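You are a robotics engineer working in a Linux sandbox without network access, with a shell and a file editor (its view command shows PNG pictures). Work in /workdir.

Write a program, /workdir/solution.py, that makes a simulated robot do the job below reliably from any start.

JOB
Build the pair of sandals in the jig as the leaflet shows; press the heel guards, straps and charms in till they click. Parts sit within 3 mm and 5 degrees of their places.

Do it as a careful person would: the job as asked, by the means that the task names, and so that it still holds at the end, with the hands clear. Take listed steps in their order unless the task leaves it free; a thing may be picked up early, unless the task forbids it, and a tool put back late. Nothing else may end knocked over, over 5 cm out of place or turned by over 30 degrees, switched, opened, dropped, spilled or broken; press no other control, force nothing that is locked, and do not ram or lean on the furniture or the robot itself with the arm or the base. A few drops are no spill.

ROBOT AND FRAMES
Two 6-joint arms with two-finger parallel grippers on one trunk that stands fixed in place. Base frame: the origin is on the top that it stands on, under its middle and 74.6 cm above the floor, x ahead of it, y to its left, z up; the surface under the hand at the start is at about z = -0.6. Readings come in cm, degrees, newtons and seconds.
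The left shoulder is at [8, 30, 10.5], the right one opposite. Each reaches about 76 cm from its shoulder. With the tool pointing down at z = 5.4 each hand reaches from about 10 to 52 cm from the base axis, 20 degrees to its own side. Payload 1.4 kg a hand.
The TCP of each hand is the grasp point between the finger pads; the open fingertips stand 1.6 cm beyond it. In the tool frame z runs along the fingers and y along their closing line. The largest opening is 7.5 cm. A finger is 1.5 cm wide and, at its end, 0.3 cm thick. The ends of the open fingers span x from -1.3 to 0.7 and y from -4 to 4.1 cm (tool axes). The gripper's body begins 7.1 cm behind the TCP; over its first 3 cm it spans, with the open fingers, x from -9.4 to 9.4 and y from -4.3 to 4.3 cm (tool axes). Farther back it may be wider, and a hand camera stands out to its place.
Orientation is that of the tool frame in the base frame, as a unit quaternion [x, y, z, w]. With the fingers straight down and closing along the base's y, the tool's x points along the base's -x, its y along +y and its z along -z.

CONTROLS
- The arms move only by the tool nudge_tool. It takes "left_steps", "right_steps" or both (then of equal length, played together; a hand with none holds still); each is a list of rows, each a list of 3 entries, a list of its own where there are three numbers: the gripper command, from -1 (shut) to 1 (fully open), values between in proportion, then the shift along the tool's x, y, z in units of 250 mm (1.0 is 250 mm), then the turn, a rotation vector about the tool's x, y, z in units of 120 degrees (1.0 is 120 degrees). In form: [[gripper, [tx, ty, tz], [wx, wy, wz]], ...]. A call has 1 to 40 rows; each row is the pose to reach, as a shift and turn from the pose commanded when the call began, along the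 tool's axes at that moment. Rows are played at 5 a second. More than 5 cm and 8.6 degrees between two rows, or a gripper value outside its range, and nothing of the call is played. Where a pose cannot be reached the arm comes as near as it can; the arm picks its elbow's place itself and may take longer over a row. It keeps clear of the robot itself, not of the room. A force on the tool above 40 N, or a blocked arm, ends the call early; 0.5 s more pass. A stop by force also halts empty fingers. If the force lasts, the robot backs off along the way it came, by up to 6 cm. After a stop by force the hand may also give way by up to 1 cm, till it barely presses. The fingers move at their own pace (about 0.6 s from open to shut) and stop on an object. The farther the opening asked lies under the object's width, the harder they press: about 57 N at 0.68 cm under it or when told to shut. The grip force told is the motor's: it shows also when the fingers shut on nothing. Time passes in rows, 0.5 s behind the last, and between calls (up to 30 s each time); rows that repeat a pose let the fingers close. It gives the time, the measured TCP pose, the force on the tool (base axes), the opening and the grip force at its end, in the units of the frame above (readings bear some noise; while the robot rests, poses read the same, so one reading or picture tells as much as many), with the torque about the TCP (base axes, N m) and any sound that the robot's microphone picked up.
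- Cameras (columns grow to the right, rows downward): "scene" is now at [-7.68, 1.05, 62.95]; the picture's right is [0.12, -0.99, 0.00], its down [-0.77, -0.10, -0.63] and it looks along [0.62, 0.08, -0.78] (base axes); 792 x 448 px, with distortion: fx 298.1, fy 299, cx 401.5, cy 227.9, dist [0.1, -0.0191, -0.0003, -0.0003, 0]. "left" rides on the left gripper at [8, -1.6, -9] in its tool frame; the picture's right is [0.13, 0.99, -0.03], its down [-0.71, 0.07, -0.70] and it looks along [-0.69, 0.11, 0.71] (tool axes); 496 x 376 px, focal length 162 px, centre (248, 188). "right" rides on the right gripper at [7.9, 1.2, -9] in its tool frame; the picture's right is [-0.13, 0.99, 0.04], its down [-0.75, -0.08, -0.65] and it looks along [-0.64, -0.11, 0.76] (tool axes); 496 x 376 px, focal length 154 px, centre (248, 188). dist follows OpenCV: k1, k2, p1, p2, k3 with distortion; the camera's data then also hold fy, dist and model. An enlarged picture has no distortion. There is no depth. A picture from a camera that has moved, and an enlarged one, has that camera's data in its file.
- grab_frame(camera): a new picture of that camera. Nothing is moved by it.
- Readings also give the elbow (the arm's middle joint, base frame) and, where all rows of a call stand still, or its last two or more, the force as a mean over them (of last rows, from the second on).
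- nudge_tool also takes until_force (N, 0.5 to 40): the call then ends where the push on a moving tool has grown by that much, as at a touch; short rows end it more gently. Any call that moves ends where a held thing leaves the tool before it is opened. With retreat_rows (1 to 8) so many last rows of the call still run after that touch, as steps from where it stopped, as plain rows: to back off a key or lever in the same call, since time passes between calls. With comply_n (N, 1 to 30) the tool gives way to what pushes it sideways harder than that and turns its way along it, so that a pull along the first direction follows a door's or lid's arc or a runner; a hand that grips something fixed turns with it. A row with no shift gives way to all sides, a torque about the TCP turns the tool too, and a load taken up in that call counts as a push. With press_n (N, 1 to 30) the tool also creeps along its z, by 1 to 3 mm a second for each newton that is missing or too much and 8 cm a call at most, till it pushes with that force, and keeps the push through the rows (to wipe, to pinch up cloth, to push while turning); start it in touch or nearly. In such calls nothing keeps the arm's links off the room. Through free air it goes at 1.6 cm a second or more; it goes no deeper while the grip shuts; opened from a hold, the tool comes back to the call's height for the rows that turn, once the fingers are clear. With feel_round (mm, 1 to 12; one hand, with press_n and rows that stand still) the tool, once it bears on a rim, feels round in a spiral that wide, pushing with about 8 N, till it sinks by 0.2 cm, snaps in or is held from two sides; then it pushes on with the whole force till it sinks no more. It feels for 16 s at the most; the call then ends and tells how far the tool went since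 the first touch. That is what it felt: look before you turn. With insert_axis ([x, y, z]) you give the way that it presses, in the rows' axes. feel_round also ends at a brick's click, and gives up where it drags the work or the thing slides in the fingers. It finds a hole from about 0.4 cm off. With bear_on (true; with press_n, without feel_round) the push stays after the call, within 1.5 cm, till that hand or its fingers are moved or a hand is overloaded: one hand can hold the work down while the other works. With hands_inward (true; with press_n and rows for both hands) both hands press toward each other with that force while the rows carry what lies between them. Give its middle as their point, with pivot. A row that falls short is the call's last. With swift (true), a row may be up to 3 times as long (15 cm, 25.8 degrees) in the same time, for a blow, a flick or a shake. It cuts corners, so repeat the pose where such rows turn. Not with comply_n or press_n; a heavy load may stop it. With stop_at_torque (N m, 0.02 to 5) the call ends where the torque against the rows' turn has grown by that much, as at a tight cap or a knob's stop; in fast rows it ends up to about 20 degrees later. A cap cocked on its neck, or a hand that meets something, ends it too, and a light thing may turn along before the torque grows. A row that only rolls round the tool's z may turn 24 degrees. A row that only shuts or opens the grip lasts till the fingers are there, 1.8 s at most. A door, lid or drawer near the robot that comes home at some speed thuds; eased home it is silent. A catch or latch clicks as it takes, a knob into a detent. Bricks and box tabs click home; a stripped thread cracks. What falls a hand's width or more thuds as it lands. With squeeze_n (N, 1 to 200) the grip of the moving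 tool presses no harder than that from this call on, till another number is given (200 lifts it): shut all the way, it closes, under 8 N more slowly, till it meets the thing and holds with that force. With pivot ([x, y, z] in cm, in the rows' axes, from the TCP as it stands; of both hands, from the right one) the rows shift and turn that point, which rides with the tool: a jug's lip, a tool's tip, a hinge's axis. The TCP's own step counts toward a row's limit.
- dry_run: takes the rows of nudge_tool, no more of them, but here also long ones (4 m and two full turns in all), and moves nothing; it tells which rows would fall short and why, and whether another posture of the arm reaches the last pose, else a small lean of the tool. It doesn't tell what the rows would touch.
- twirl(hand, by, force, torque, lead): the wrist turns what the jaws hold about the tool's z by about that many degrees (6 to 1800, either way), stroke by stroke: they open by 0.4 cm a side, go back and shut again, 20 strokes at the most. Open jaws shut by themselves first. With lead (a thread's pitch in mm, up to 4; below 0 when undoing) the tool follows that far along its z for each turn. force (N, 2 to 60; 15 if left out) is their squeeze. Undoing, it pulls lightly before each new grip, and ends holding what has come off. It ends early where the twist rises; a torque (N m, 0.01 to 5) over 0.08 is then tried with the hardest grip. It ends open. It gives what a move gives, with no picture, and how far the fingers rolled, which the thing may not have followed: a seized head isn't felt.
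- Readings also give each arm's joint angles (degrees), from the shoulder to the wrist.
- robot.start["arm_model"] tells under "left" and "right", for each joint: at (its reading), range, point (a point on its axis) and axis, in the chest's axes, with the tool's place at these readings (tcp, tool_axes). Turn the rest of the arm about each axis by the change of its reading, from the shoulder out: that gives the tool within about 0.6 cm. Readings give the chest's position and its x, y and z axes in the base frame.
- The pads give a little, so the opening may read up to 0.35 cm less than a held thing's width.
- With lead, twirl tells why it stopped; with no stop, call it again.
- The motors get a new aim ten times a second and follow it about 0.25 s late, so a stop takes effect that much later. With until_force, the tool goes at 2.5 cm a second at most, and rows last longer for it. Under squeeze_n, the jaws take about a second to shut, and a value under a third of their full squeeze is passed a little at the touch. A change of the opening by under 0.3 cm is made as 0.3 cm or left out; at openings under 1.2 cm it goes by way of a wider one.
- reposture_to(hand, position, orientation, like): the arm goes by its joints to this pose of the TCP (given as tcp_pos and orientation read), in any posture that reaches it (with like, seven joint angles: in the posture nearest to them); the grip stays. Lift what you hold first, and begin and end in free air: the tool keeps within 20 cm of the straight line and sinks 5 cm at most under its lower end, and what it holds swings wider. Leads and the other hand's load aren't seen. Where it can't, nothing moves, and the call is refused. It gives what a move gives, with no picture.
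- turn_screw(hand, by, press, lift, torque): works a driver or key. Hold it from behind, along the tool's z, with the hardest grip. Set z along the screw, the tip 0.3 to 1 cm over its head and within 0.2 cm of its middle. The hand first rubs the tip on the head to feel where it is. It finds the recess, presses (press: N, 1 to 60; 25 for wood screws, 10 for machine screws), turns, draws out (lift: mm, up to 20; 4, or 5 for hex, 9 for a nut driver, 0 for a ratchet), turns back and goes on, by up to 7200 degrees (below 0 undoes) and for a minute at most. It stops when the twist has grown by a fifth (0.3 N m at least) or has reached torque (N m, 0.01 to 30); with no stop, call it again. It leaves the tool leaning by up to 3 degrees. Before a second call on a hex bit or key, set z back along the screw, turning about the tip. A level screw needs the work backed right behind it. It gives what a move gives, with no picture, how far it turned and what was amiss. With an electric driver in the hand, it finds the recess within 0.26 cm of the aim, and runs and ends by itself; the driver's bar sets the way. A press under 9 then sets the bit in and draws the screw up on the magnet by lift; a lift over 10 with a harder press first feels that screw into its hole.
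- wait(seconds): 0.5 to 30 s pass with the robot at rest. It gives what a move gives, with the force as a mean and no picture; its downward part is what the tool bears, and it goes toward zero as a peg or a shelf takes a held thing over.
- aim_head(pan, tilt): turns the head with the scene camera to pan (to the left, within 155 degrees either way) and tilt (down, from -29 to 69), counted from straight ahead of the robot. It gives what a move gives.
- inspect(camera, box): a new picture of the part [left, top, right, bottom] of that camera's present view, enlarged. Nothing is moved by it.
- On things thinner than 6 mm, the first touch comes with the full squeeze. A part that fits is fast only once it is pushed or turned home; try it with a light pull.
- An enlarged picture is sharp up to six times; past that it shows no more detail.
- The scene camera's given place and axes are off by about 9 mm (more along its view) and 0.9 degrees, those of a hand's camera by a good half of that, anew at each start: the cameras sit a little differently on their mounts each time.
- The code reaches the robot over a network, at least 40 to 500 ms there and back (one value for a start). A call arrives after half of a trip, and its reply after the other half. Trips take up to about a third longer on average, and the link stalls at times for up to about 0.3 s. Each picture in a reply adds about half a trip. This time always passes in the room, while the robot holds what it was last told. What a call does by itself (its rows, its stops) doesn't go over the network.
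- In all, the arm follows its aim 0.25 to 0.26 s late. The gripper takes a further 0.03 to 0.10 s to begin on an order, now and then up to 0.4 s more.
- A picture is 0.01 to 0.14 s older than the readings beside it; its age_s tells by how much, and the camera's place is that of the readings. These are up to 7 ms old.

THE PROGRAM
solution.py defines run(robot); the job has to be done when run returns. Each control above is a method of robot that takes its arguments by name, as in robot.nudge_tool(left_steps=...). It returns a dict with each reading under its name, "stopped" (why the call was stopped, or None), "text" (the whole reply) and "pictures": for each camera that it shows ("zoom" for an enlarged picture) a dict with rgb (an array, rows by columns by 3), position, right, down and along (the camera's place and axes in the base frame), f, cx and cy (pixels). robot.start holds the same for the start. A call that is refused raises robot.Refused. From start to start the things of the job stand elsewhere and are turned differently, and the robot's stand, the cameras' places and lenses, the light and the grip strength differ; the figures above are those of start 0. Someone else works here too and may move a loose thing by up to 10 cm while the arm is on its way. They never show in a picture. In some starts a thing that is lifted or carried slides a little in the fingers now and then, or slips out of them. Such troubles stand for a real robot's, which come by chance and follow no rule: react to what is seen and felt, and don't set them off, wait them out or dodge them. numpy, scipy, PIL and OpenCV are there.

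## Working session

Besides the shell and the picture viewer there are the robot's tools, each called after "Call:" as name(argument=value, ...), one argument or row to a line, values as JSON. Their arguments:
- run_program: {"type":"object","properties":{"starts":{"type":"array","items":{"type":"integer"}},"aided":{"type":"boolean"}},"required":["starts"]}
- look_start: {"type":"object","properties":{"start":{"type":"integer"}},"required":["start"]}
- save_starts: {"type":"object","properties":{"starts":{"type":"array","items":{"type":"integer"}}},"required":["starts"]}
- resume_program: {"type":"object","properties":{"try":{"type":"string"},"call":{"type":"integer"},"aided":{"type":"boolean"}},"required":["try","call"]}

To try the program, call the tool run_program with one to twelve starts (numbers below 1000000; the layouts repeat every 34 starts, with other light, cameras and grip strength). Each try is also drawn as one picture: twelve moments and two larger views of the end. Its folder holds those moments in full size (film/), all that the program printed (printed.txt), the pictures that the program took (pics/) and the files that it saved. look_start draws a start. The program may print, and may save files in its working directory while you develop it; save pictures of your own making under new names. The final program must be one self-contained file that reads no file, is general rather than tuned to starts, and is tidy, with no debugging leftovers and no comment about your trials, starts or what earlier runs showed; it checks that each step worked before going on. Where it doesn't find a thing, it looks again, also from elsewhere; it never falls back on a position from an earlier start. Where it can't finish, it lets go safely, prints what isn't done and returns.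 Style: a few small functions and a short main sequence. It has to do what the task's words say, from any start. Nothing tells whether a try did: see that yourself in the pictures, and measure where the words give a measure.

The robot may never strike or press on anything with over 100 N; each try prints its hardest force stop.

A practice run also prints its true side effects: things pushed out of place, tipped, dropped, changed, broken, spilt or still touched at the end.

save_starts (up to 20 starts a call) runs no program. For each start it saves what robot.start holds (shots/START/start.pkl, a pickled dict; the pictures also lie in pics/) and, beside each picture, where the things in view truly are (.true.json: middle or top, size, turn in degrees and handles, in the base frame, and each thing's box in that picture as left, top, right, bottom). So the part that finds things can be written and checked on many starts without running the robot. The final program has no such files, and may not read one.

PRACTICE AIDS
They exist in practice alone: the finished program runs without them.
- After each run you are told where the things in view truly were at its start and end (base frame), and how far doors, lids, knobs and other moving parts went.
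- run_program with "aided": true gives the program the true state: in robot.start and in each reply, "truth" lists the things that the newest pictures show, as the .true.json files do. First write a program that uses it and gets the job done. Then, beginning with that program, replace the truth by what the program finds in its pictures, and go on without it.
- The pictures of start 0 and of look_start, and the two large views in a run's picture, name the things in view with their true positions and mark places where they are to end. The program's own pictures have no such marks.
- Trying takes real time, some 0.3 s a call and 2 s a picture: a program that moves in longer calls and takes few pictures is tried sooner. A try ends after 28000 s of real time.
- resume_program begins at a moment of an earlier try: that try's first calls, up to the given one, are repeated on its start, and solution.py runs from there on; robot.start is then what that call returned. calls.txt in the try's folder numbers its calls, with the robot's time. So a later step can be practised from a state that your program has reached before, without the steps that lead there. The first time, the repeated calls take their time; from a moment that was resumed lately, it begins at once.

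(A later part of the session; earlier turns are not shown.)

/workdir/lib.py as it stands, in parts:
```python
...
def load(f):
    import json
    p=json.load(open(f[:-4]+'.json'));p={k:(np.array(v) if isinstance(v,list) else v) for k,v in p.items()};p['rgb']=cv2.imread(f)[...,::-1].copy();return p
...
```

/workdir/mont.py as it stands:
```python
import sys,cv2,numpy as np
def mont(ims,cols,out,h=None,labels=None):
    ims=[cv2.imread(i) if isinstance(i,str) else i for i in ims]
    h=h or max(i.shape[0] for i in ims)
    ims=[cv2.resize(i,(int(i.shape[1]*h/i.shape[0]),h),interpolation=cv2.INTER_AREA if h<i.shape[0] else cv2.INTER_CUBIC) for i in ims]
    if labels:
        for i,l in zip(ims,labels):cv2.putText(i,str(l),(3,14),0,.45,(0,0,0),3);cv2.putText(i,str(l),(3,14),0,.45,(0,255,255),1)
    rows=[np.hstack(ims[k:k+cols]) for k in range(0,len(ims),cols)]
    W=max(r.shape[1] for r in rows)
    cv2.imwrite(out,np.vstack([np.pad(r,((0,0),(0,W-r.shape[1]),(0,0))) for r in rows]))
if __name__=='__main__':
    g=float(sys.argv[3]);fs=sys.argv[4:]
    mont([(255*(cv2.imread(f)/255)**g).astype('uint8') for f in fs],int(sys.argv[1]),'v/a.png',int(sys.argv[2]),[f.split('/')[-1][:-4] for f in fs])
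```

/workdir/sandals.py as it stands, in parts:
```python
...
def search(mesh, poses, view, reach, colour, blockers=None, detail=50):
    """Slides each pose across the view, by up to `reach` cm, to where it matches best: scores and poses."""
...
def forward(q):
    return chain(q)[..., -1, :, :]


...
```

```bash
cd /workdir; W=150 ./L 048_start110 "XXX" | awk '$1>222&&$1<285' | cut -c1-190; cat L; cat snaps.py; ls runs/048_start110 | head -30 | tr '\n' ' '; sed -n 226,240p runs/048_start110/calls.txt | cut -c1-200
```

```text
224 rec left round .99 [.18 -.1 .29 .39 -1.65 12.24] tilt .49 low -.1
224 shove left round left [-11.69 -25.4 .35] [-2.07 7.73 .] 15.15 side -.22
227 refit left round .88 [.03 -.13 -.02 -.9 .2 -.44]
236 rec left round -.12 [-1.12 -2.24 -.56 .56 1.4 .72] tilt 1.51 low -.6
238 rec left round -.1 [-1.19 -.87 -1.05 1.23 -2.43 -2.41] tilt 2.73 low -1.12
241 rec left round -.05 [-1.9 -.06 1.28 -.59 1.62 18.66] tilt 1.72 low 1.23
241 TROUBLE left round the left round is not where it was seen
243 look_over [-13.58 -18.35 .] []
245 rec left round .95 [-.04 -.05 .02 -1.02 .99 1.27] tilt 1.41 low -.03
245 shove left round left [-11.77 -25.23 .35] [-2.07 7.73 .] 19.83 side -.21
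248 refit left round .84 [.02 -.08 -.04 .05 .46 .38]
257 rec left round -.12 [-1.44 -2.25 -1.42 .14 -2.64 16.58] tilt 2.63 low -1.49
259 rec left round -.09 [-1.91 -.16 1.07 .21 -.23 12.88] tilt .31 low 1.06
262 rec left round -.09 [-1.01 -.87 -1.97 4.82 -.56 6.75] tilt 4.85 low -2.1
262 TROUBLE left round the left round is not where it was seen
264 look_over [-13.66 -18.18 .] []
266 rec left round .96 [-.03 -.06 -.01 -.97 1.02 .77] tilt 1.4 low -.04
266 shove left round left [-11.73 -25.14 .35] [2.07 7.73 .] 20.6 side .16
269 refit left round .85 [.05 -.04 -.05 -.03 .27 .03]
278 rec left round -.15 [-.91 -2.29 1.66 -2.42 1.45 2.25] tilt 2.82 low 1.59
280 rec left round -.05 [-.92 1.75 1.18 .75 .95 -4.1] tilt 1.21 low 1.15
282 rec left round -.11 [1.43 -.39 1.13 -1.05 -.05 14.79] tilt 1.04 low 1.1
282 TROUBLE left round the left round is not where it was seen
284 look_over [-9.84 -18.09 .] []
#!/bin/sh
# L run [regex to drop] : compact log
grep -v "options\| jig \|settle${2:+\|$2}" /workdir/runs/$1/log.txt | sed 's/  */ /g; s/\[ /[/g; s/ \]/]/g; s/\([ [-]\)0\./\1./g; s/ [0-9]*s / /; s/ charm//g; s/ cushion//g; s/ heel//g; s/recognise .* -> /rec /' | cut -c1-${W:-170}
from dev import *
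import sys
def loadsnap(run,n):
    d=pickle.load(open(f'/workdir/runs/{run}/snaps/{int(n):04d}.pkl','rb'));d['view'].rgb=cv2.imdecode(d['view'].rgb,1);return d
rack,parts=make_parts();P={p.name:p for p in [rack,parts[0].host]+parts}
if __name__=='__main__':
    fs=[];run=None
    import os;args=[]
    for a in sys.argv[2:]:
        if 'start' in a:run=a;continue
        lo,hi=int(a.split('-')[0]),int(a.split('-')[-1]);args+=[(run,n) for n in range(lo,hi+1) if os.path.exists(f'runs/{run}/snaps/{n:04d}.pkl')]
    for run,a in args:
        d=loadsnap(run,a);s=600/d['view'].rgb.shape[1]
        f=f'v/s_{run[-7:]}_{a}.png';cv2.imwrite(f,draw(d['view'],[(P[d['name']].mesh.squashed(*d['squash']) if d.get('squash') else P[d['name']].mesh,d['T'])],s,d['blockers']));fs.append(f)
    import subprocess;subprocess.run(['python3','mont.py',sys.argv[1],os.environ.get('H','220'),'1',*fs])
calls.txt ck0112.pkl ck0131.pkl ck0148.pkl ck0178.pkl ck0196.pkl ck0222.pkl ck0234.pkl ck0241.pkl ck0255.pkl ck0262.pkl ck0276.pkl ck0282.pkl ck0296.pkl ck0303.pkl ck0318.pkl ck0325.pkl ck0339.pkl ck0345.pkl ck0359.pkl ck0366.pkl ck0380.pkl ck0387.pkl ck0416.pkl ck0437.pkl ck0462.pkl ck0485.pkl ck0499.pkl ck0618.pkl ck0737.pkl 226 466.1 s nudge_tool
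227 466.3 s inspect
228 470.2 s nudge_tool
229 472.2 s nudge_tool
230 474.5 s nudge_tool
231 476.2 s nudge_tool
232 481.8 s nudge_tool
233 484.0 s nudge_tool
234 486.1 s nudge_tool
235 488.8 s nudge_tool
236 489.0 s inspect
237 493.0 s nudge_tool
238 493.2 s inspect
239 499.4 s nudge_tool
240 500.9 s nudge_tool
```

```bash
cd /workdir; cat > t51.py <<'E'
import json,glob,numpy as np
rows={}
for s in range(34):
    fs=glob.glob(f'shots/{s}/pics/*scene*.true.json')
    d=json.load(open(fs[0]))
    if s==10: print(str(d)[:700])
    things=d if isinstance(d,list) else d.get('things')
    out=[]
    for t in things:
        p=np.array(t.get('middle',t.get('top')))
        r=min(np.hypot(p[0]-6,p[1]-30),np.hypot(p[0]-6,p[1]+30))
        if (r<14 or r>54 or p[0]<8) and not any(k in t['name'] for k in('box','leaf','holder','jig')): out.append('%s(%.0f,%.0f)r%.0f'%(t['name'].replace(' ','_')[:14],p[0],p[1],r))
    print(s,*out)
E
python3 t51.py
```

```text
Traceback (most recent call last):
  File "/workdir/t51.py", line 11, in <module>
    r=min(np.hypot(p[0]-6,p[1]-30),np.hypot(p[0]-6,p[1]+30))
                   ~^^^
IndexError: too many indices for array: array is 0-dimensional, but 1 were indexed
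```

```bash
cd /workdir; python3 -c "
import json,glob
d=json.load(open(glob.glob('shots/10/pics/*scene*.true.json')[0]));print(str(d)[:600])"
```

```text
{'time_s': 0.0, 'things': [{'name': 'left-foot sandal sole', 'centre': [45.5, 10.8, 0.3], 'size': [7.0, 17.0, 2.1], 'yaw': -69.0, 'tilt': 0, 'foot_top_z': [-0.7, 1.4], 'box': [489, 171, 520, 226]}, {'name': 'square toe cushion', 'centre': [26.9, 4.7, -0.3], 'size': [3.4, 3.0, 0.8], 'yaw': -105.0, 'tilt': 0, 'foot_top_z': [-0.7, 0.0], 'box': [481, 255, 499, 271]}, {'name': 'left-foot footbed', 'centre': [21.2, -5.6, -0.3], 'size': [4.9, 15.6, 0.9], 'yaw': 23.0, 'tilt': 0, 'foot_top_z': [-0.7, 0.2], 'box': [483, 291, 564, 330]}, {'name': 'right-foot sandal sole', 'centre': [-1.5, 61.5, 0.3], 'si
```

```bash
cd /workdir; sed -i "s/t.get('middle',t.get('top'))/t.get('centre',t.get('top'))/; /s==10/d" t51.py; python3 t51.py; ls runs/048_start112/*.png
```

```text
0 teal_sandal_st(17,-32)r11 purple_flower_(60,-26)r54
1 right-foot_foo(-2,-14)r18 teal_heel_guar(8,17)r13 purple_flower_(54,4)r55
2 yellow_star_ch(65,-13)r61 teal_heel_guar(51,-61)r54 teal_sandal_st(65,-34)r59
3 white_cloud_ch(61,28)r55
4 square_toe_cus(20,32)r14 round_heel_cus(16,34)r11 teal_sandal_st(13,19)r13
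5 round_heel_cus(65,-35)r59 right-foot_san(59,-62)r61 round_heel_cus(69,-18)r64 purple_flower_(67,-22)r62
6 blue_ball_char(56,-4)r56
7
8 round_heel_cus(16,32)r10 white_cloud_ch(54,-1)r56 teal_sandal_st(64,13)r60
9 square_toe_cus(15,31)r9 orange_heel_gu(61,7)r59 teal_heel_guar(60,-11)r57 red_heart_char(62,-5)r61
10 right-foot_san(-2,62)r32 round_heel_cus(7,47)r17 teal_sandal_st(56,-3)r57
11 square_toe_cus(18,25)r13 yellow_star_ch(65,7)r64 teal_heel_guar(62,3)r62
12 round_heel_cus(61,1)r62 orange_heel_gu(61,8)r59
13 round_heel_cus(15,22)r12 round_heel_cus(16,33)r10
14 orange_heel_gu(60,-17)r56
15 round_heel_cus(14,24)r10 square_toe_cus(56,-4)r56 blue_ball_char(60,12)r57 white_cloud_ch(57,6)r57
16 right-foot_foo(19,-27)r13 blue_ball_char(61,0)r63
17 round_heel_cus(59,-1)r61
18 round_heel_cus(7,-6)r24 orange_sandal_(54,-0)r56 teal_heel_guar(-2,-27)r9
19 orange_heel_gu(17,21)r14 teal_heel_guar(63,10)r60
20 square_toe_cus(15,22)r12 teal_heel_guar(64,12)r60
21 round_heel_cus(15,-27)r9 orange_heel_gu(59,-9)r57 purple_flower_(57,-2)r58
22 square_toe_cus(3,17)r14 round_heel_cus(58,11)r55
23 round_heel_cus(18,27)r12 square_toe_cus(11,23)r9 teal_heel_guar(59,16)r55 purple_flower_(18,33)r12
24 orange_sandal_(65,8)r64 purple_flower_(58,4)r58
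25 orange_sandal_(61,5)r60 blue_ball_char(58,-4)r58
26 right-foot_foo(18,31)r13 yellow_star_ch(62,18)r58 teal_sandal_st(58,-9)r57
27 blue_ball_char(62,-14)r58
28 orange_heel_gu(60,4)r60 yellow_star_ch(60,-8)r59 blue_ball_char(57,10)r54
29 square_toe_cus(5,-12)r18 square_toe_cus(61,-28)r55 white_cloud_ch(64,-18)r59 teal_sandal_st(18,-24)r14
30 square_toe_cus(14,26)r9 yellow_star_ch(60,5)r60 white_cloud_ch(60,11)r58 teal_heel_guar(63,23)r57
31
32 left-foot_sand(50,62)r55 round_heel_cus(18,25)r13 square_toe_cus(53,-3)r54 orange_sandal_(64,18)r59 yellow_star_ch(65,7)r63 purple_flower_(55,-4)r56
33 orange_sandal_(65,-10)r62 yellow_star_ch(58,4)r58 white_cloud_ch(58,-9)r56
runs/048_start112/film.png
runs/048_start112/plan0026.png
runs/048_start112/plan0100.png
runs/048_start112/plan0131.png
runs/048_start112/plan0153.png
runs/048_start112/plan0175.png
runs/048_start112/plan0253.png
runs/048_start112/plan0275.png
runs/048_start112/plan0297.png
runs/048_start112/plan0432.png
runs/048_start112/plan0454.png
runs/048_start112/plan0476.png
runs/048_start112/plan0554.png
runs/048_start112/plan0576.png
runs/048_start112/plan0598.png
runs/048_start112/plan0676.png
runs/048_start112/plan0698.png
runs/048_start112/plan0720.png
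runs/048_start112/plan0798.png
runs/048_start112/plan0820.png
runs/048_start112/plan0842.png
```

```bash
cd /workdir; python3 mont.py 2 380 1 runs/048_start112/plan0026.png runs/048_start112/plan0100.png runs/048_start112/plan0131.png shots/10/pics/*scene.png
```

```text
(no output)
```

View /workdir/v/a.png

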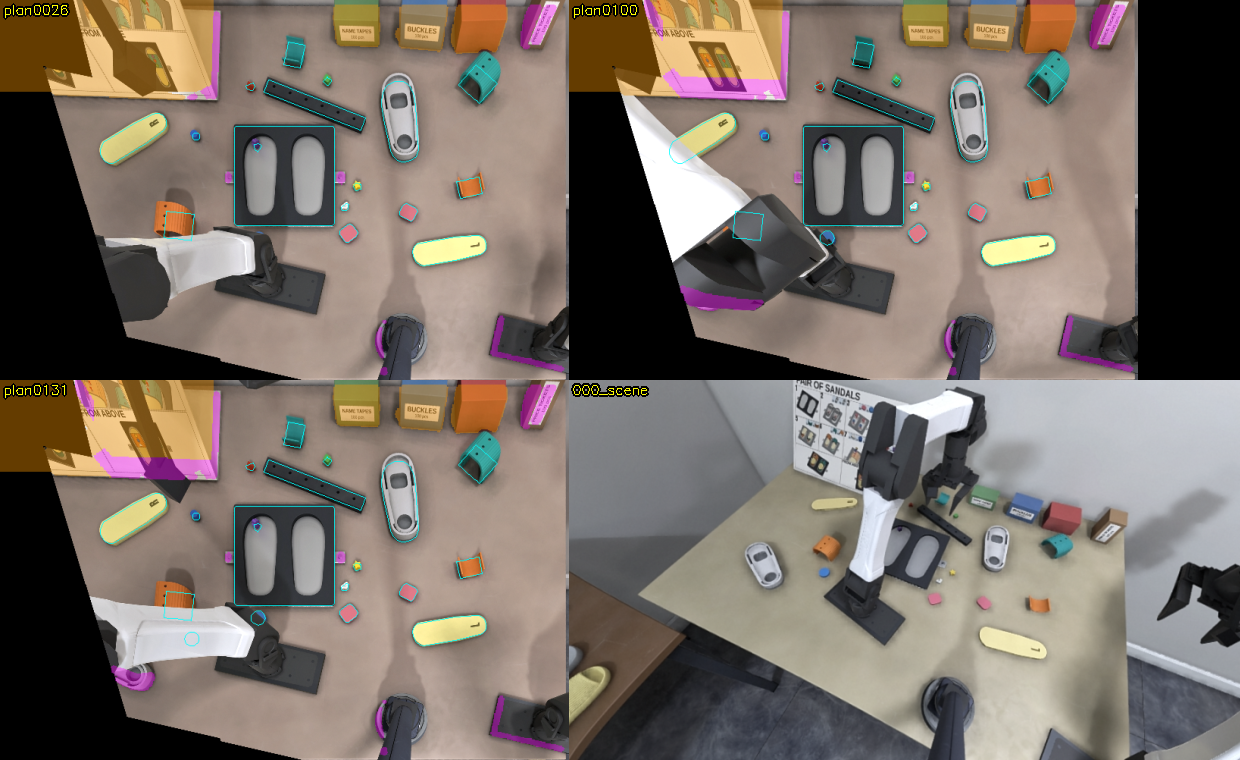

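```bash
cd /workdir; W=120 ./L 048_start85 "depth\|push\|felt" | awk '$1>135&&$1<330' | grep -i "sole\|==\|TEXT\|TROUBLE\|STOP"; echo;  W=120 ./L 048_start83 "depth\|push\|felt" | awk '$1>135&&$1<300' | grep -i "sole\|==\|TEXT\|TROUBLE\|STOP"; cat runs/048_start85/printed.txt | tail -5; ls runs/048_start85 | grep -v "ck\|plan"
```

```text
138 rec left sole .84 [-.02 -.01 .01 -.78 .05 -.02] tilt .78 low -.09
141 refit left sole .77 [-.01 -.01 . -.23 .38 .12]
144 gripped left sole width 6.32 of 6.56 force 9.3 [-.01 .01 . .01 .03 -.]
146 refit left sole .76 [.03 -.02 -.01 .36 .04 .1]
150 refit left sole .77 [-.01 . .02 -.93 -.28 -.06]
163 refit left sole .78 [-.05 -.05 -.04 .39 -.02 -.02]
163 misfit left sole .07 .01 .02 clicked False
163 == right sole real 293 cpu 38
167 rec right sole 1.04 [-.2 .18 -.14 .06 .72 -.02] tilt .68 low -.08
170 refit right sole .78 [-.07 -.07 .03 -.14 .16 .26]
173 gripped right sole width 6.32 of 6.56 force 10.3 [.04 .05 -. -.09 .07 -.16]
175 refit right sole .74 [-. .04 -.04 .59 -.12 -.19]
179 refit right sole .74 [. -.01 .02 . .02 -.01]
192 refit right sole .73 [.07 -. -.17 .15 .6 .01]
192 misfit right sole .06 -.12 .01 clicked False
192 == left round real 339 cpu 39
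219 direct left round right 6.09 sole [-5. -5.42] tilt .0 .0 tool 18.0 18.0 pad [-.38 1.61] w 2.97 4.07
231 put left round left sole 1.11 lean .0 grasp off [-.03 .03 .05 -.22 .14 -.19]
236 refit left sole .74 [-.16 -.16 . .21 -.74 .4]
245 refit left sole .8 [-.12 -.03 -.03 .05 -.77 .16]
246 == left square real 413 cpu 43
248 direct left square right 7.4 sole [-5. 3.18] tilt .0 .0 tool 18.0 18.0 pad [-.38 1.61] w 3.37 4.47
260 put left square left sole 1.61 lean .0 grasp off [.08 .03 -.15 -.14 .48 -.12]
264 refit left sole .86 [-.08 .08 .01 .39 .04 .07]
269 TEXT stopped in row 1 (right hand): the held thing left the tool; the commanded pose is now the measured one
269 STOP stopped in row 1 (right hand): the held thing left the tool; the commanded pose is now the measured one [56.18 
271 TROUBLE left square stopped in row 1 (right hand): the held thing left the tool; the commanded pose is now the measu
277 refit left sole .69 [-.02 -.12 .08 -.45 -.31 .09]
289 refit left sole .76 [-.06 -.02 -.03 .17 .82 .37]
290 == right round real 474 cpu 46
292 direct right round left 7.51 sole [5. -5.42] tilt .0 .0 tool 24.0 24.0 pad [-.4 1.6] w 2.97 4.07
306 put right round right sole .93 lean .0 grasp off [-.32 .06 -.24 .65 3.6 .54]
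311 refit right sole .77 [-.09 -.01 -.09 -.18 .22 .11]
319 refit right sole .77 [-.13 .05 -.1 -.21 .38 -.1]
324 TEXT stopped in row 4 (left hand): the force on the tool passed its limit at 40 N (the readings are from after the s
324 STOP stopped in row 4 (left hand): the force on the tool passed its limit at 40 N (the readings are from after the s
326 TROUBLE right round stopped in row 4 (left hand): the force on the tool passed its limit at 40 N (the readings are f
328 refit right sole .2 [-.04 -.1 .06 -.37 .15 -.63]

147 refit left sole .66 [-.11 -.16 -.1 -.06 -.29 .52]
147 misfit left sole .19 -.08 .52 clicked False
147 == right sole real 257 cpu 33
151 rec right sole 1.12 [-.3 .38 -.08 -.32 .85 -1.43] tilt .68 low .02
154 refit right sole .81 [-.01 -.01 .22 .19 .94 -.06]
157 gripped right sole width 6.41 of 6.56 force 9.2 [.12 .14 -.04 .12 -.03 -.19]
159 refit right sole .69 [-.15 -.14 -.09 -.36 -1.21 .14]
162 refit right sole .74 [. -.01 .02 -.02 -. .05]
175 refit right sole .82 [.07 -.04 -.13 -.05 .71 .33]
175 misfit right sole .07 -.09 .33 clicked False
175 == left round real 306 cpu 35
178 direct left round right 6.19 sole [-5. -5.42] tilt .0 .0 tool 24.0 24.0 pad [.5 1.6] w 2.97 4.07
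190 put left round left sole 1.05 lean .0 grasp off [-.12 .04 .06 .05 -.61 .42]
195 refit left sole .67 [.05 -.1 -.1 -.12 .1 .36]
204 refit left sole .66 [.06 -.12 -.12 -.14 .1 .4]
216 refit left sole .8 [.01 -.13 . -.31 -.03 .29]
217 == left square real 362 cpu 37
219 direct left square left 3.78 sole [-5. 3.18] tilt .0 .0 tool .0 .0 pad [.07 1.57] w 2.97 4.07
230 put left square left sole .59 lean .0 grasp off [.04 -.03 .03 -.38 .08 -.68]
234 refit left sole .76 [-.04 -. -.03 .33 -.09 .37]
241 refit left sole .73 [-.07 -.02 -.08 .18 -.24 .37]
251 refit left sole .78 [. -.13 .1 -.25 .07 .42]
252 == right round real 409 cpu 39
254 direct right round right 9.2 sole [5. -5.42] tilt .0 .0 tool 30.0 30.0 pad [-.43 1.59] w 2.97 3.57
268 put right round right sole 1.64 lean .0 grasp off [.19 .02 .13 -.83 2.77 -.29]
273 refit right sole .69 [.01 .06 -.02 -.38 .14 .11]
280 refit right sole .27 [-.03 .1 .63 -.16 .45 .74]
281 TROUBLE right round the right round is not in its seat
285 refit right sole .21 [-.04 -.17 .14 -1.72 .68 -.03]
289 refit right sole .21 [.02 -.15 .1 -1.5 .57 -.03]
294 refit right sole .16 [-.07 .03 .12 -.02 -.43 -.]
296 TROUBLE right round the right round is not where it was seen
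calls.txt
film
film.png
layout.pkl
log.txt
pics
printed.txt
snaps
solution.py
```

```bash
cd /workdir; W=170 ./L 048_start85 "XX" | awk '$1>309&&$1<330'; echo;  W=150 ./L 048_start83 "XX" | awk '$1>270&&$1<283'; H=240 python3 snaps.py 5 048_start85 311 319 320 328 341 048_start83 272 273 280 281 298
```

```text
310 refit right round .86 [.01 -.01 .03 -.1 -1.37 -.08]
311 refit right sole .77 [-.09 -.01 -.09 -.18 .22 .11]
315 depth .35 [.01 .06 -.36 -.1 -.2 -.12]
319 refit right sole .77 [-.13 .05 -.1 -.21 .38 -.1]
320 refit right round .98 [.06 .04 .63 -.21 .76 .08]
320 misfit right round .07 .65 .0 clicked False
324 TEXT stopped in row 4 (left hand): the force on the tool passed its limit at 40 N (the readings are from after the stop); the commanded pose is now the measured one
324 STOP stopped in row 4 (left hand): the force on the tool passed its limit at 40 N (the readings are from after the stop); the commanded pose is now the measured one [
326 TROUBLE right round stopped in row 4 (left hand): the force on the tool passed its limit at 40 N (the readings are from after the stop); the commanded pose is now the
328 refit right sole .2 [-.04 -.1 .06 -.37 .15 -.63]
329 refit right round .2 [. .15 .66 5.08 3.07 -1.87]

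272 refit right round .79 [.02 .04 .06 .96 1.11 -.92]
273 refit right sole .69 [.01 .06 -.02 -.38 .14 .11]
276 depth .27 [.03 .01 -.28 .61 .04 -.17]
280 refit right sole .27 [-.03 .1 .63 -.16 .45 .74]
281 refit right round .84 [.17 -.11 1.38 1.19 .23 -.46]
281 misfit right round .21 1.41 .0 clicked False
281 TROUBLE right round the right round is not in its seat
```

View /workdir/v/a.png

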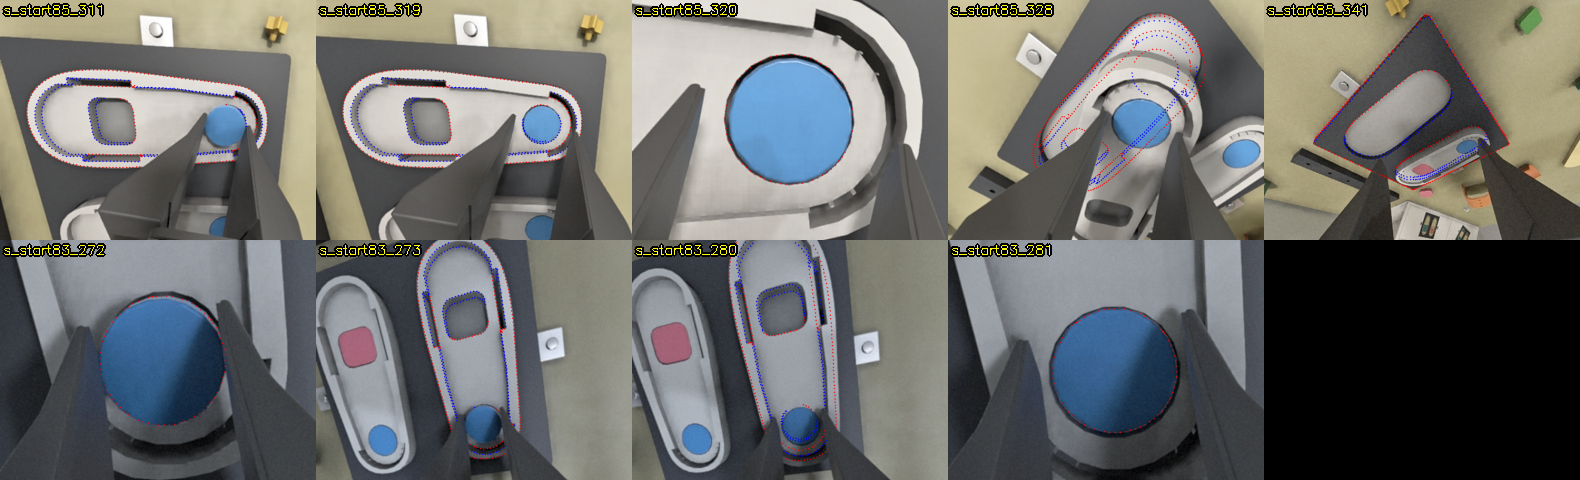

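```bash
cd /workdir
W=150 ./L 048_start84 "XX" | awk '$1>196&&$1<227' | grep -v "refit"; grep settle runs/048_start84/log.txt | awk '$1>208&&$1<226' | tail -3; echo; W=250 ./L 048_start112 "XX" | awk '$1>1165&&$1<1204' | grep -v refit; echo;  W=150 ./L 048_start115 "XX" | awk '$1>520&&$1<640' | grep "aside\|direct\|TROUB"; echo; W=150 ./L 048_start82 "XX" | awk '$1>100&&$1<300' | grep "aside\|direct\|TROUB\| put"
```

```text
198 gripped right sole width 6.28 of 6.56 force 10.9 [-.1 -.06 -. .03 -.12 .3]
209 depth -.39 [-.01 -.05 .38 .29 -.6 -.03]
210 depth -.29 [-.09 -.11 .27 .36 .56 -.11]
211 depth -.3 [-.17 .05 .29 .18 .12 .31]
219 depth -.49 [-.03 -.03 .49 -.04 -.51 .09]
220 depth -.48 [-. .09 .45 .87 .28 .1]
221 depth -.44 [-.15 .18 .43 .34 .49 .31]
225 TROUBLE right sole the left arm cannot reach there
225 put right sole None .28 lean .0 grasp off [. . . . -. .]
216 529s   settle 0.37 [ 0.07 -0.29  0.23 -0.49 -0.28 -0.06]
217 533s   settle 0.18 [ 0.01 -0.08  0.23 -0.12 -0.02  0.26]
218 536s   settle 0.26 [-0.01 -0.2   0.25 -0.08 -0.13 -0.05]

1169 rec orange guard .86 [.22 -.18 -.13 .04 -.22 2.07] tilt .22 low -.14
1169 direct orange guard left 2.05 sole [-5. -5.63] tilt .0 .0 tool 12.0 12.0 pad [.99 1.62] w 4.89 5.99
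1173 felt inf
1177 gripped orange guard width 4.72 of 4.89 force 1.2 [. -.06 .03 .08 -.08 -.32]
1179 put orange guard left sole .09 lean .0 grasp off [.24 -.05 -.16 -.97 -.09 4.48]
1181 TEXT left hand out of reach, approached as far as the arm can: row 8 (row 8: the arm would meet the robot's body; short by .5 cm and 5.0 degrees)
1181 STOP None [16.5 -16.9 132.29 63.59 .12 10.79] [15.93 -19.31 134.15 62.15 -.91 10.01]
1183 TROUBLE orange guard the arm fell short
1183 put orange guard None .09 lean .0 grasp off [. . . . . .]
1190 rec orange guard .86 [.02 -.09 -.13 -.01 -.01 -.61] tilt .01 low -.13
1190 direct orange guard left 2.02 sole [-5. -5.63] tilt .0 .0 tool 12.0 12.0 pad [.99 1.62] w 4.89 5.99
1194 felt inf
1197 gripped orange guard width 4.72 of 4.89 force 1.3 [.02 -.05 .01 .02 -.01 -.13]
1199 put orange guard left sole .1 lean .0 grasp off [.25 -.05 -.19 .43 .13 -1.36]
1201 TEXT left hand out of reach, approached as far as the arm can: row 8 (row 8: the arm would meet the robot's body; short by .4 cm and 4.0 degrees)
1201 STOP None [18.4 -16.23 131.95 63.98 .59 6.7] [18.58 -18.88 133.84 62.39 .51 6.72]
1203 TROUBLE orange guard the arm fell short
1203 put orange guard None .1 lean .0 grasp off [. . . -. -. -.]

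535 aside left square left 7.25 None [25.84 -12.14] tilt .0 .0 tool .0 .0 pad [.07 1.57] w 2.97 4.07
536 TROUBLE left square no clear way for the left arm
538 aside left square left 7.5 None [25.77 -12.3] tilt .0 .0 tool .0 .0 pad [.07 1.57] w 2.97 4.07
556 aside left square left 7.14 None [21.96 -9.77] tilt .0 .0 tool .0 .0 pad [.07 1.57] w 3.37 4.47
575 aside left square left 7.22 None [26.96 -10.41] tilt .0 .0 tool .0 .0 pad [.07 1.57] w 2.97 4.07
593 aside left square left 7.11 None [24.19 -11.07] tilt .0 .0 tool .0 .0 pad [.07 1.57] w 2.97 4.07
611 aside left square left 7.1 None [24. -12.11] tilt .0 .0 tool .0 .0 pad [.07 1.57] w 2.97 4.07
629 aside left square left 7.15 None [26.14 -12.07] tilt .0 .0 tool .0 .0 pad [.07 1.57] w 3.37 4.47

117 aside green diamond right 14.74 None [-2.74 -18.04] tilt 90.0 90.0 tool .0 .0 pad [-.04 1.32] w 1.37 2.47
118 TROUBLE left sole no clear way for the right arm
120 aside green diamond left 15.6 None [-17.25 -6.77] tilt 90.0 90.0 tool 18.0 18.0 pad [.17 1.29] w 1.37 2.47
134 put green diamond None .24 lean .0 grasp off [.06 -.01 -.12 -.76 -.28 -.7]
141 aside red heart right 21.61 None [5.22 -20.92] tilt 90.0 90.0 tool 16.43 16.43 pad [-.21 1.52] w 1.5 2.6
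142 TROUBLE left sole no clear way for the right arm
144 aside red heart right 22.09 None [3.77 -21.16] tilt 90.0 90.0 tool 21.16 21.16 pad [.55 1.46] w 1.5 2.6
158 put red heart None 1.23 lean .0 grasp off [.02 -.55 .21 -21.05 -2.22 8.03]
222 direct left round right 6.0 sole [-5. -5.42] tilt .0 .0 tool .0 .0 pad [.4 1.62] w 2.97 4.07
231 put left round left sole .6 lean .0 grasp off [-.15 .02 -.01 -.33 .29 .68]
245 aside left square right 16.47 None [27.53 -4.64] tilt .0 .0 tool 42.0 42.0 pad [.57 1.56] w 3.78 4.88
257 put left square None 1.07 lean .0 grasp off [-.22 -.01 .31 -.56 -.63 -.86]
264 direct left square right 5.56 sole [-5. 3.18] tilt .0 .0 tool 24.0 24.0 pad [.5 1.6] w 2.97 4.07
275 put left square left sole .39 lean .0 grasp off [-.08 .08 -.09 -.04 -.84 -.85]
275 TROUBLE left square no clear way for the right arm
275 put left square None .39 lean .0 grasp off [. . . -. . .]
282 direct left square right 5.53 sole [-5. 3.18] tilt .0 .0 tool 24.0 24.0 pad [.5 1.6] w 2.97 4.07
293 put left square left sole .69 lean .0 grasp off [.03 .06 -.06 -.11 -.15 .01]
293 TROUBLE left square no clear way for the right arm
293 put left square None .36 lean .0 grasp off [. . . . . .]
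```

```bash
cd /workdir; H=250 python3 snaps.py 3 048_start84 204 213 214; cp v/a.png v/b.png; python3 ckmap.py 048_start115 560 048_start82 275 048_start82 117 048_start112 1190; cp v/a.png v/c.png; python3 mont.py 1 330 1 v/b.png v/c.png; cat ckmap.py | head -30
```

```text
"""ckmap.py run call [run call ...] -> v/a.png height maps"""
import sys,glob
from devrun import *
def near(run,call):
    c=[int(f[-8:-4]) for f in glob.glob(f'/workdir/runs/{run}/ck*.pkl')];return loadck(run,min(c,key=lambda x:abs(x-int(call))))
def chart(b,text=''):
    H=np.maximum(b.heights(),b.clutter);im=cv2.applyColorMap((np.sqrt(H.clip(0,9)/9)*255).astype('uint8'),cv2.COLORMAP_TURBO)
    for a in b.arms:
        for r in (12,46,60):cv2.circle(im,tuple(Room.chart.cells(a.base[:3,3]).astype(int).tolist()),r*5,(200,200,200))
    im=np.ascontiguousarray(im[::-1])
    for p in b.loose():
        x,y=Room.chart.cells(p.middle).astype(int);cv2.putText(im,p.name[0]+p.name.split()[-2 if p.kind in('charm','cushion') else -1][:3],(int(x)+5,im.shape[0]-int(y)),0,.4,(255,255,255))
    im=im[50:-10,50:-50].copy();cv2.putText(im,text,(5,15),0,.5,(255,255,255));return im
def sheet(ims,cols=2):
    ims=ims+[0*ims[0]]*(-len(ims)%cols);cv2.imwrite('v/a.png',np.vstack([np.hstack(ims[i:i+cols]) for i in range(0,len(ims),cols)]))
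if __name__=='__main__':
    a=sys.argv[1:];sheet([chart(near(r,c),r+' '+c) for r,c in zip(a[::2],a[1::2])])
```

View /workdir/v/a.png

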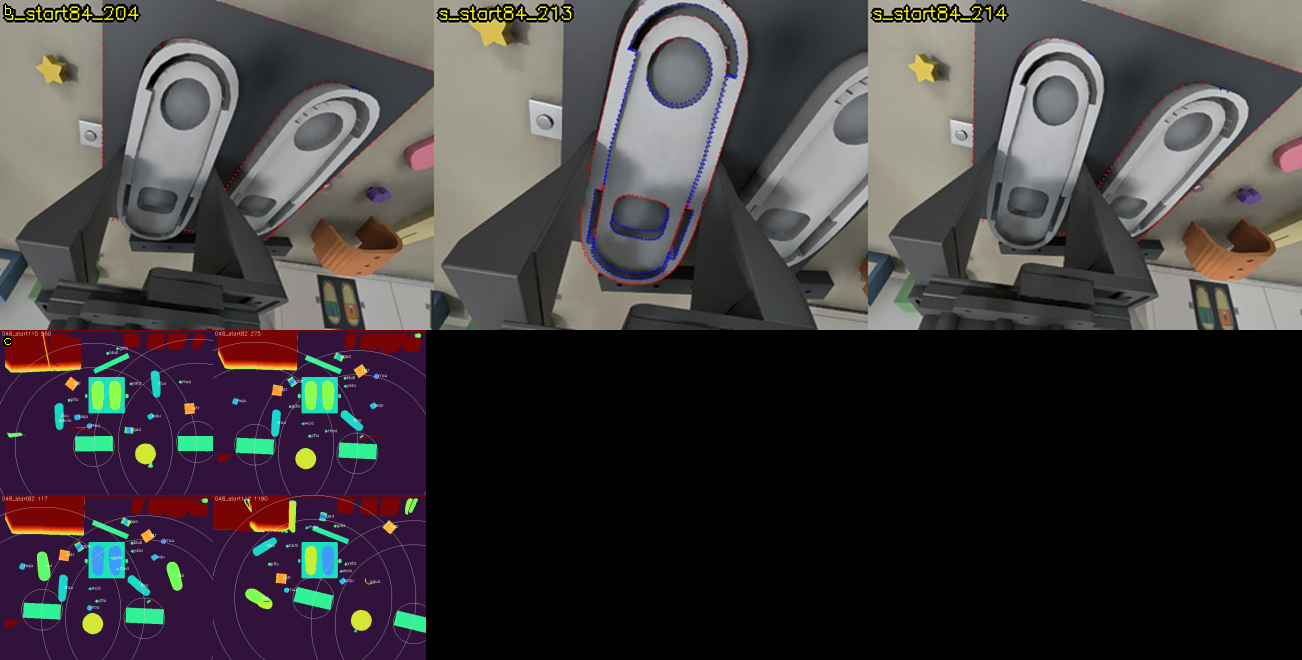

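View /workdir/v/c.png

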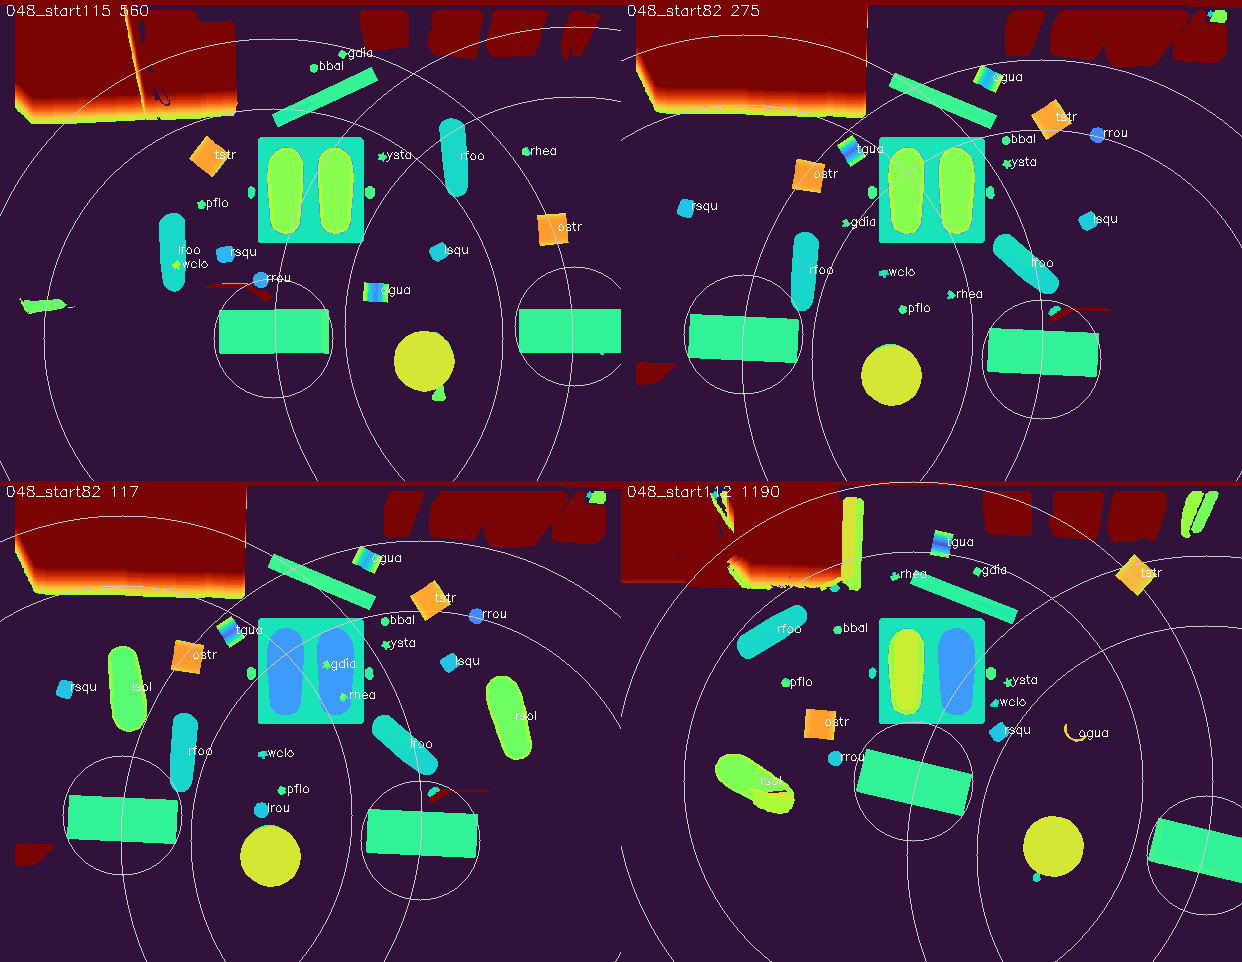

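```bash
cd /workdir; W=130 ./L 048_start84 "XX" | awk '$1>95&&$1<198' | grep " rec \|aside\|direct\|look_over\|TROU" | cut -c1-150; python3 -c "
import json,glob
d=json.load(open(glob.glob('shots/16/pics/*scene*.true.json')[0]))
for t in d['things']:
    if 'charm' in t['name'] or 'jig' in t['name']:print(t['name'],t.get('centre'),t.get('tilt'))"; python3 mont.py 1 500 1 runs/048_start84/plan00[0-3]*.png
```

```text
105 rec white cloud .69 [-.14 .12 -.04 -1.5 1.88 .66] tilt 90.39 low -.02
107 rec blue ball .95 [.2 .13 -.1 -.04 -.51 -1.02] tilt .73 low -.26
111 rec yellow star .93 [-.01 .02 -.07 -.23 .34 -.2] tilt .77 low -.12
113 rec green diamond .86 [-.13 .16 -.26 .86 1.58 3.2] tilt .8 low -.43
115 rec red heart .76 [-.04 .53 -.8 .6 -1.66 -.83] tilt 89.53 low .09
118 rec purple flower .85 [.02 .01 .11 .52 .52 .96] tilt .89 low .02
119 rec right square .99 [.03 .07 -.02 -1.07 .16 1.14] tilt 1.09 low -.1
122 rec left sole .92 [.16 .47 -.4 3.04 -1.85 1.09] tilt 3.5 low -.38
135 rec left sole .69 [.13 -.15 -.04 -.06 -.48 -.63] tilt .48 low -.1
137 rec red heart .11 [-2.9 .26 .88 -91.21 18.01 -44.36] tilt 175.83 low 1.1
140 rec red heart .2 [1.69 -1.68 .48 73.2 -98.15 -117.94] tilt 8.27 low .94
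143 rec red heart .1 [-.34 2.94 -.41 40.76 -33.01 -120.9] tilt 47.5 low .13
143 TROUBLE left sole the red heart is not where it was seen
145 rec left sole .89 [-.07 .18 -.01 -.21 -.75 .54] tilt .78 low -.11
145 aside left sole right 7.64 None [21.33 13.86] tilt .0 .0 tool 24.0 24.0 pad [1.44 1.12] w 6.56 7.5
162 rec left sole 1.09 [-.13 -.11 -.13 .81 -.44 -.14] tilt .92 low -.22
190 rec right sole .87 [-.13 .44 -.35 -.07 -.87 -.04] tilt 1.06 low -.19
191 rec left footbed .72 [.2 .23 -.1 -.2 -1.16 -.11] tilt 1.05 low -.19
yellow star charm [28.0, -14.0, -0.2] 0
blue ball charm [61.3, 0.2, -0.2] 0
white cloud charm [16.1, 8.8, -0.3] 90
purple flower charm [33.6, 16.2, -0.2] 0
```

```bash
cd /workdir; for x in "110 488 500" "110 990 1008" "84 660 680" "115 1066 1082" "111 425 447" "83 1250 1270" "85 1058 1076"; do set -- $x; echo "--- $1"; W=135 ./L 048_start$1 "felt\|STOP\|TROUBLE\| rec " | awk -v a=$2 -v b=$3 '$1>=a&&$1<b'| sed 's/; the comm.*//'; done
```

```text
--- 110
490 refit left footbed .93 [.08 .02 -.12 .14 -.13 .05]
494 gripped left footbed width 4.22 of 4.9 force 9.8 [-.03 .05 .03 .03 -.04 .06]
496 refit left footbed .88 [-.04 -.04 .05 -.44 .62 -.17]
496 put left footbed left sole .07 lean .0 grasp off [-.05 -.01 .04 .52 -.81 -.26]
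497 TEXT stopped in row 14 (left hand): the held thing left the tool
--- 110
990 refit right footbed .85 [-. -. -. -.12 .22 -.]
995 rec right footbed .82 [-.03 -.09 -.24 .63 1.31 -.03] tilt 1.45 low -.35
995 direct right footbed left 2.22 sole [5. .] tilt .0 .0 tool .0 .0 pad [.25 1.59] w 4.9 6.0
998 refit right footbed .94 [-. -.14 -.14 .1 .24 .2]
1002 gripped right footbed width 4.36 of 4.9 force 7.0 [-.03 -.03 .01 -.03 .02 -.09]
1004 refit right footbed .85 [-.02 .13 .02 -.15 .09 -.25]
1004 put right footbed right sole .28 lean .0 grasp off [.16 -.01 .09 .01 -.16 -.45]
1005 TEXT stopped in row 16 (left hand): the held thing left the tool
--- 84
661 refit left footbed .83 [-.01 .02 .02 -.18 .13 -.02]
661 put left footbed None .0 lean .0 grasp off [.04 -.01 -.02 .03 -.3 .01]
663 refit left footbed .85 [-.01 -. -.02 -.1 .2 -.01]
668 rec left footbed .78 [-.03 .09 -.14 1. -.04 -.3] tilt 1.0 low -.18
668 direct left footbed left 2.19 sole [-5. .] tilt .0 .0 tool .0 .0 pad [.25 1.59] w 4.9 6.0
671 refit left footbed .94 [-.04 .04 -.06 .13 -.12 .05]
674 gripped left footbed width 4.45 of 4.9 force 6.7 [.06 .02 .01 -.01 .09 -.15]
676 refit left footbed .85 [-. .01 .03 .33 -.12 -.01]
676 put left footbed left sole .04 lean .0 grasp off [.02 .01 -.04 .53 .08 -.07]
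677 TEXT stopped in row 17 (left hand): the held thing left the tool
--- 115
1070 rec left footbed .69 [. .05 -.13 .31 .98 -.04] tilt 1.23 low -.15
1070 aside left footbed left 6.1 None [-39.19 -16.35] tilt .0 .0 tool 12.0 12.0 pad [.3 1.55] w 4.9 6.0
1073 refit left footbed .92 [.02 -.02 -.04 .07 .37 .11]
1076 gripped left footbed width 4.28 of 4.9 force 11.2 [.02 . . -.02 -.04 -.15]
1078 refit left footbed .83 [.03 -.07 .05 -.1 .49 .48]
1078 put left footbed None .13 lean .0 grasp off [-.1 .05 . .56 -.33 .13]
1079 TEXT stopped in row 7 (left hand): the held thing left the tool
--- 111
427 refit right sole .74 [.11 -.03 -.17 -.11 1.07 .15]
427 misfit right sole .1 -.11 .16 clicked False
427 == left round real 637 cpu 113
430 rec left round 1.0 [-.46 -.25 .43 -.85 .62 10.01] tilt .78 low -.1
430 direct left round right 5.98 sole [-5. -5.42] tilt .0 .0 tool 12.0 12.0 pad [-.35 1.61] w 2.97 4.07
433 refit left round .91 [.16 -.04 -.04 -.76 .4 .57]
437 refit left round .88 [-.03 .05 . .65 .27 .16]
441 gripped left round width 2.82 of 2.97 force 12.1 [-.02 .04 .08 .04 .09 -.02]
443 refit left round .79 [.06 -.01 . -.1 .25 -.32]
443 put left round left sole .52 lean .0 grasp off [-.14 .05 -.05 .58 -.01 -.34]
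444 TEXT stopped in row 8 (right hand): the held thing left the tool
--- 83
1252 rec orange guard .88 [3.45 .26 .02 2.12 -22.39 -178.43] tilt 89.67 low .01
1252 aside orange guard left 10.33 None [-33.72 -3.16] tilt 90.0 .0 tool 42.43 48.0 pad [-.08 2.27] w 4.89 5.99
1255 refit orange guard .73 [.15 .23 . -3.12 -.77 .47]
1261 gripped orange guard width 4.64 of 4.89 force 1.6 [-.01 -.01 -. -.01 . .02]
1263 refit orange guard .83 [-.19 -.04 -.03 -.64 .65 -.23]
1263 put orange guard None 1.36 lean .0 grasp off [.08 -.02 -.18 .38 .66 -.21]
1266 refit orange guard .86 [-.02 -.01 -.07 .25 -.04 -.28]
1267 TEXT stopped in row 10 (left hand): the held thing left the tool
1269 put orange guard None 1.39 lean .0 grasp off [. . . . . -.]
--- 85
1058 rec teal guard .82 [.12 .01 -.45 -.02 .08 -1.6] tilt 179.14 low .31
1058 misfit teal guard .14 -.82 .23 clicked False
1058 turn_over
1062 refit right sole .48 [-.02 .27 -.49 .8 .49 .83]
1063 refit teal guard .88 [.01 -.23 -.12 .81 -1.22 -.62]
1063 aside teal guard left 33.8 None [17.45 -20.16] tilt 178.53 132.0 tool 5.34 42.04 pad [1.14 1.92] w 4.89 5.99
1068 refit teal guard .75 [.13 -.07 -.29 2.58 1.56 3.29]
1072 gripped teal guard width 4.8 of 4.89 force 35.9 [.03 -.04 . -.04 -.02 -.04]
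1073 TEXT stopped in row 6 (left hand): the held thing left the tool
1075 put teal guard None .02 lean .0 grasp off [. . . -. -. -.]
```

```bash
cd /workdir; cat > t52.py <<'E'
import glob,re,collections,numpy as np
tot=collections.Counter();drop=collections.Counter()
for f in sorted(glob.glob('runs/04[3-9]_*/log.txt')+glob.glob('runs/0[5-9]*/log.txt')):
    L=open(f).read().split('\n');out=[];held=None;n=0
    for i,l in enumerate(L):
        m=re.search(r'gripped (.*) width',l)
        if m:held=m[1].split()[-1];tot[held]+=1;stage=0;n+=1
        if held and re.search(r's  put ',l):stage+=1;first=True;c=int(l.split()[0])
        if held and 'TEXT' in l and 'left the tool' in l:
            tr=stage==1 and int(l.split()[0])<=c+2 and first
            out.append('#%d%sDROP%s@%s'%(n,held[:4],'t' if tr else stage,l.split()[1]));drop[held,tr]+=1;held=None
        m=re.search(r'refit (.*) ([\d.]+) \[(.*)\]',l)
        if m and held and stage==1 and first and m[1].endswith(held):
            first=False;g=np.array(m[3].split(),float)
            if np.linalg.norm(g[:3])>.2 and float(m[2])>.55:out.append('#%d%s%s'%(n,held[:4],np.round(g[:3],1).tolist()))
    print(f[5:-8],n,*out)
print(tot,drop)
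E
python3 t52.py | sed 's/0\././g; s/, /,/g'
```

```text
043_start7 27 #4sole[-.0,.4,-.1] #7foot[-.0,-.0,-.3] #9straDROPt@591s #22charDROP0@2250s
046_start70 40 #8cushDROPt@2327s #16guarDROP0@4354s #18guarDROP0@4414s #22guarDROP0@4534s
046_start71 40 #21guarDROP1@1373s
046_start74 1
046_start75 43 #14guarDROP1@846s #15guarDROP1@923s #28guar[-.1,-.0,-.4] #32stra[-.1,-.0,-.3] #33charDROPt@3166s
047_start76 59 #3sole[.0,.2,-.0] #4sole[-.2,-.0,-.1] #13guarDROP1@871s #17guarDROP1@1103s #20guarDROP1@1324s #22guarDROP1@1406s #25guarDROP1@1607s #29stra[-.3,.0,.1]
047_start77 27 #13guarDROP1@1869s #16stra[.0,.0,-.3] #18stra[.0,.0,-.3]
047_start78 0
047_start79 27 #2soleDROP0@288s #11footDROP1@935s #12guarDROP1@976s #14guarDROP1@1120s #15guarDROP1@1171s #16guarDROP1@1230s
047_start80 33 #14guarDROP1@1530s #18guarDROPt@1753s #23stra[.1,.0,-.3]
047_start81 39 #14guarDROP1@955s #22guarDROP1@1354s #23guarDROP1@1402s #24guarDROP1@1445s #25guarDROP1@1480s #26guarDROP1@1516s
048_start110 30 #9footDROPt@1096s #11footDROPt@1827s #12foot[-.0,.0,-.2] #12footDROP1@1999s #16guarDROP1@2218s #20guarDROP1@2630s #22guarDROP1@2838s #23guarDROP0@2866s #24guarDROP1@2908s
048_start111 21 #5cushDROPt@743s #12footDROP1@1678s #13guarDROP1@1726s #16guarDROP1@1913s #18guarDROP1@2053s #19guarDROP1@2094s
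048_start112 21 #5footDROP1@1777s #12guarDROP2@2062s #15guarDROP2@2180s #20guarDROP2@2384s
048_start113 12 #10footDROP1@710s
048_start114 18 #12footDROP1@1168s #13guarDROP1@1208s #15guarDROP1@1358s #16guarDROP1@1416s #17guarDROP1@1460s
048_start115 29 #5sole[.0,.4,-.1] #25footDROPt@2001s #27footDROP1@2142s #28guarDROP1@2196s
048_start82 20 #15footDROP2@1879s #17footDROP1@2710s #18guarDROP1@2747s
048_start83 30 #15charDROP0@2332s #17guarDROP1@2389s #21guarDROP1@2665s #25guarDROP2@2947s
048_start84 23 #11sole[.0,.2,-.0] #13sole[.0,.4,-.0] #17footDROPt@1790s #20footDROP1@2474s #22guarDROP2@2588s
048_start85 23 #6cushDROP1@544s #9foot[.0,-.1,-.2] #13guarDROP1@1726s #14guarDROP1@1764s #19guarDROP0@2062s #20guarDROP1@2140s #21guarDROP1@2191s
Counter({'guard': 189,'charm': 133,'cushion': 86,'sole': 68,'footbed': 54,'strap': 33}) Counter({('guard',False): 50,('footbed',False): 10,('footbed',True): 4,('charm',False): 2,('cushion',True): 2,('strap',True): 1,('charm',True): 1,('sole',False): 1,('guard',True): 1,('cushion',False): 1})
```

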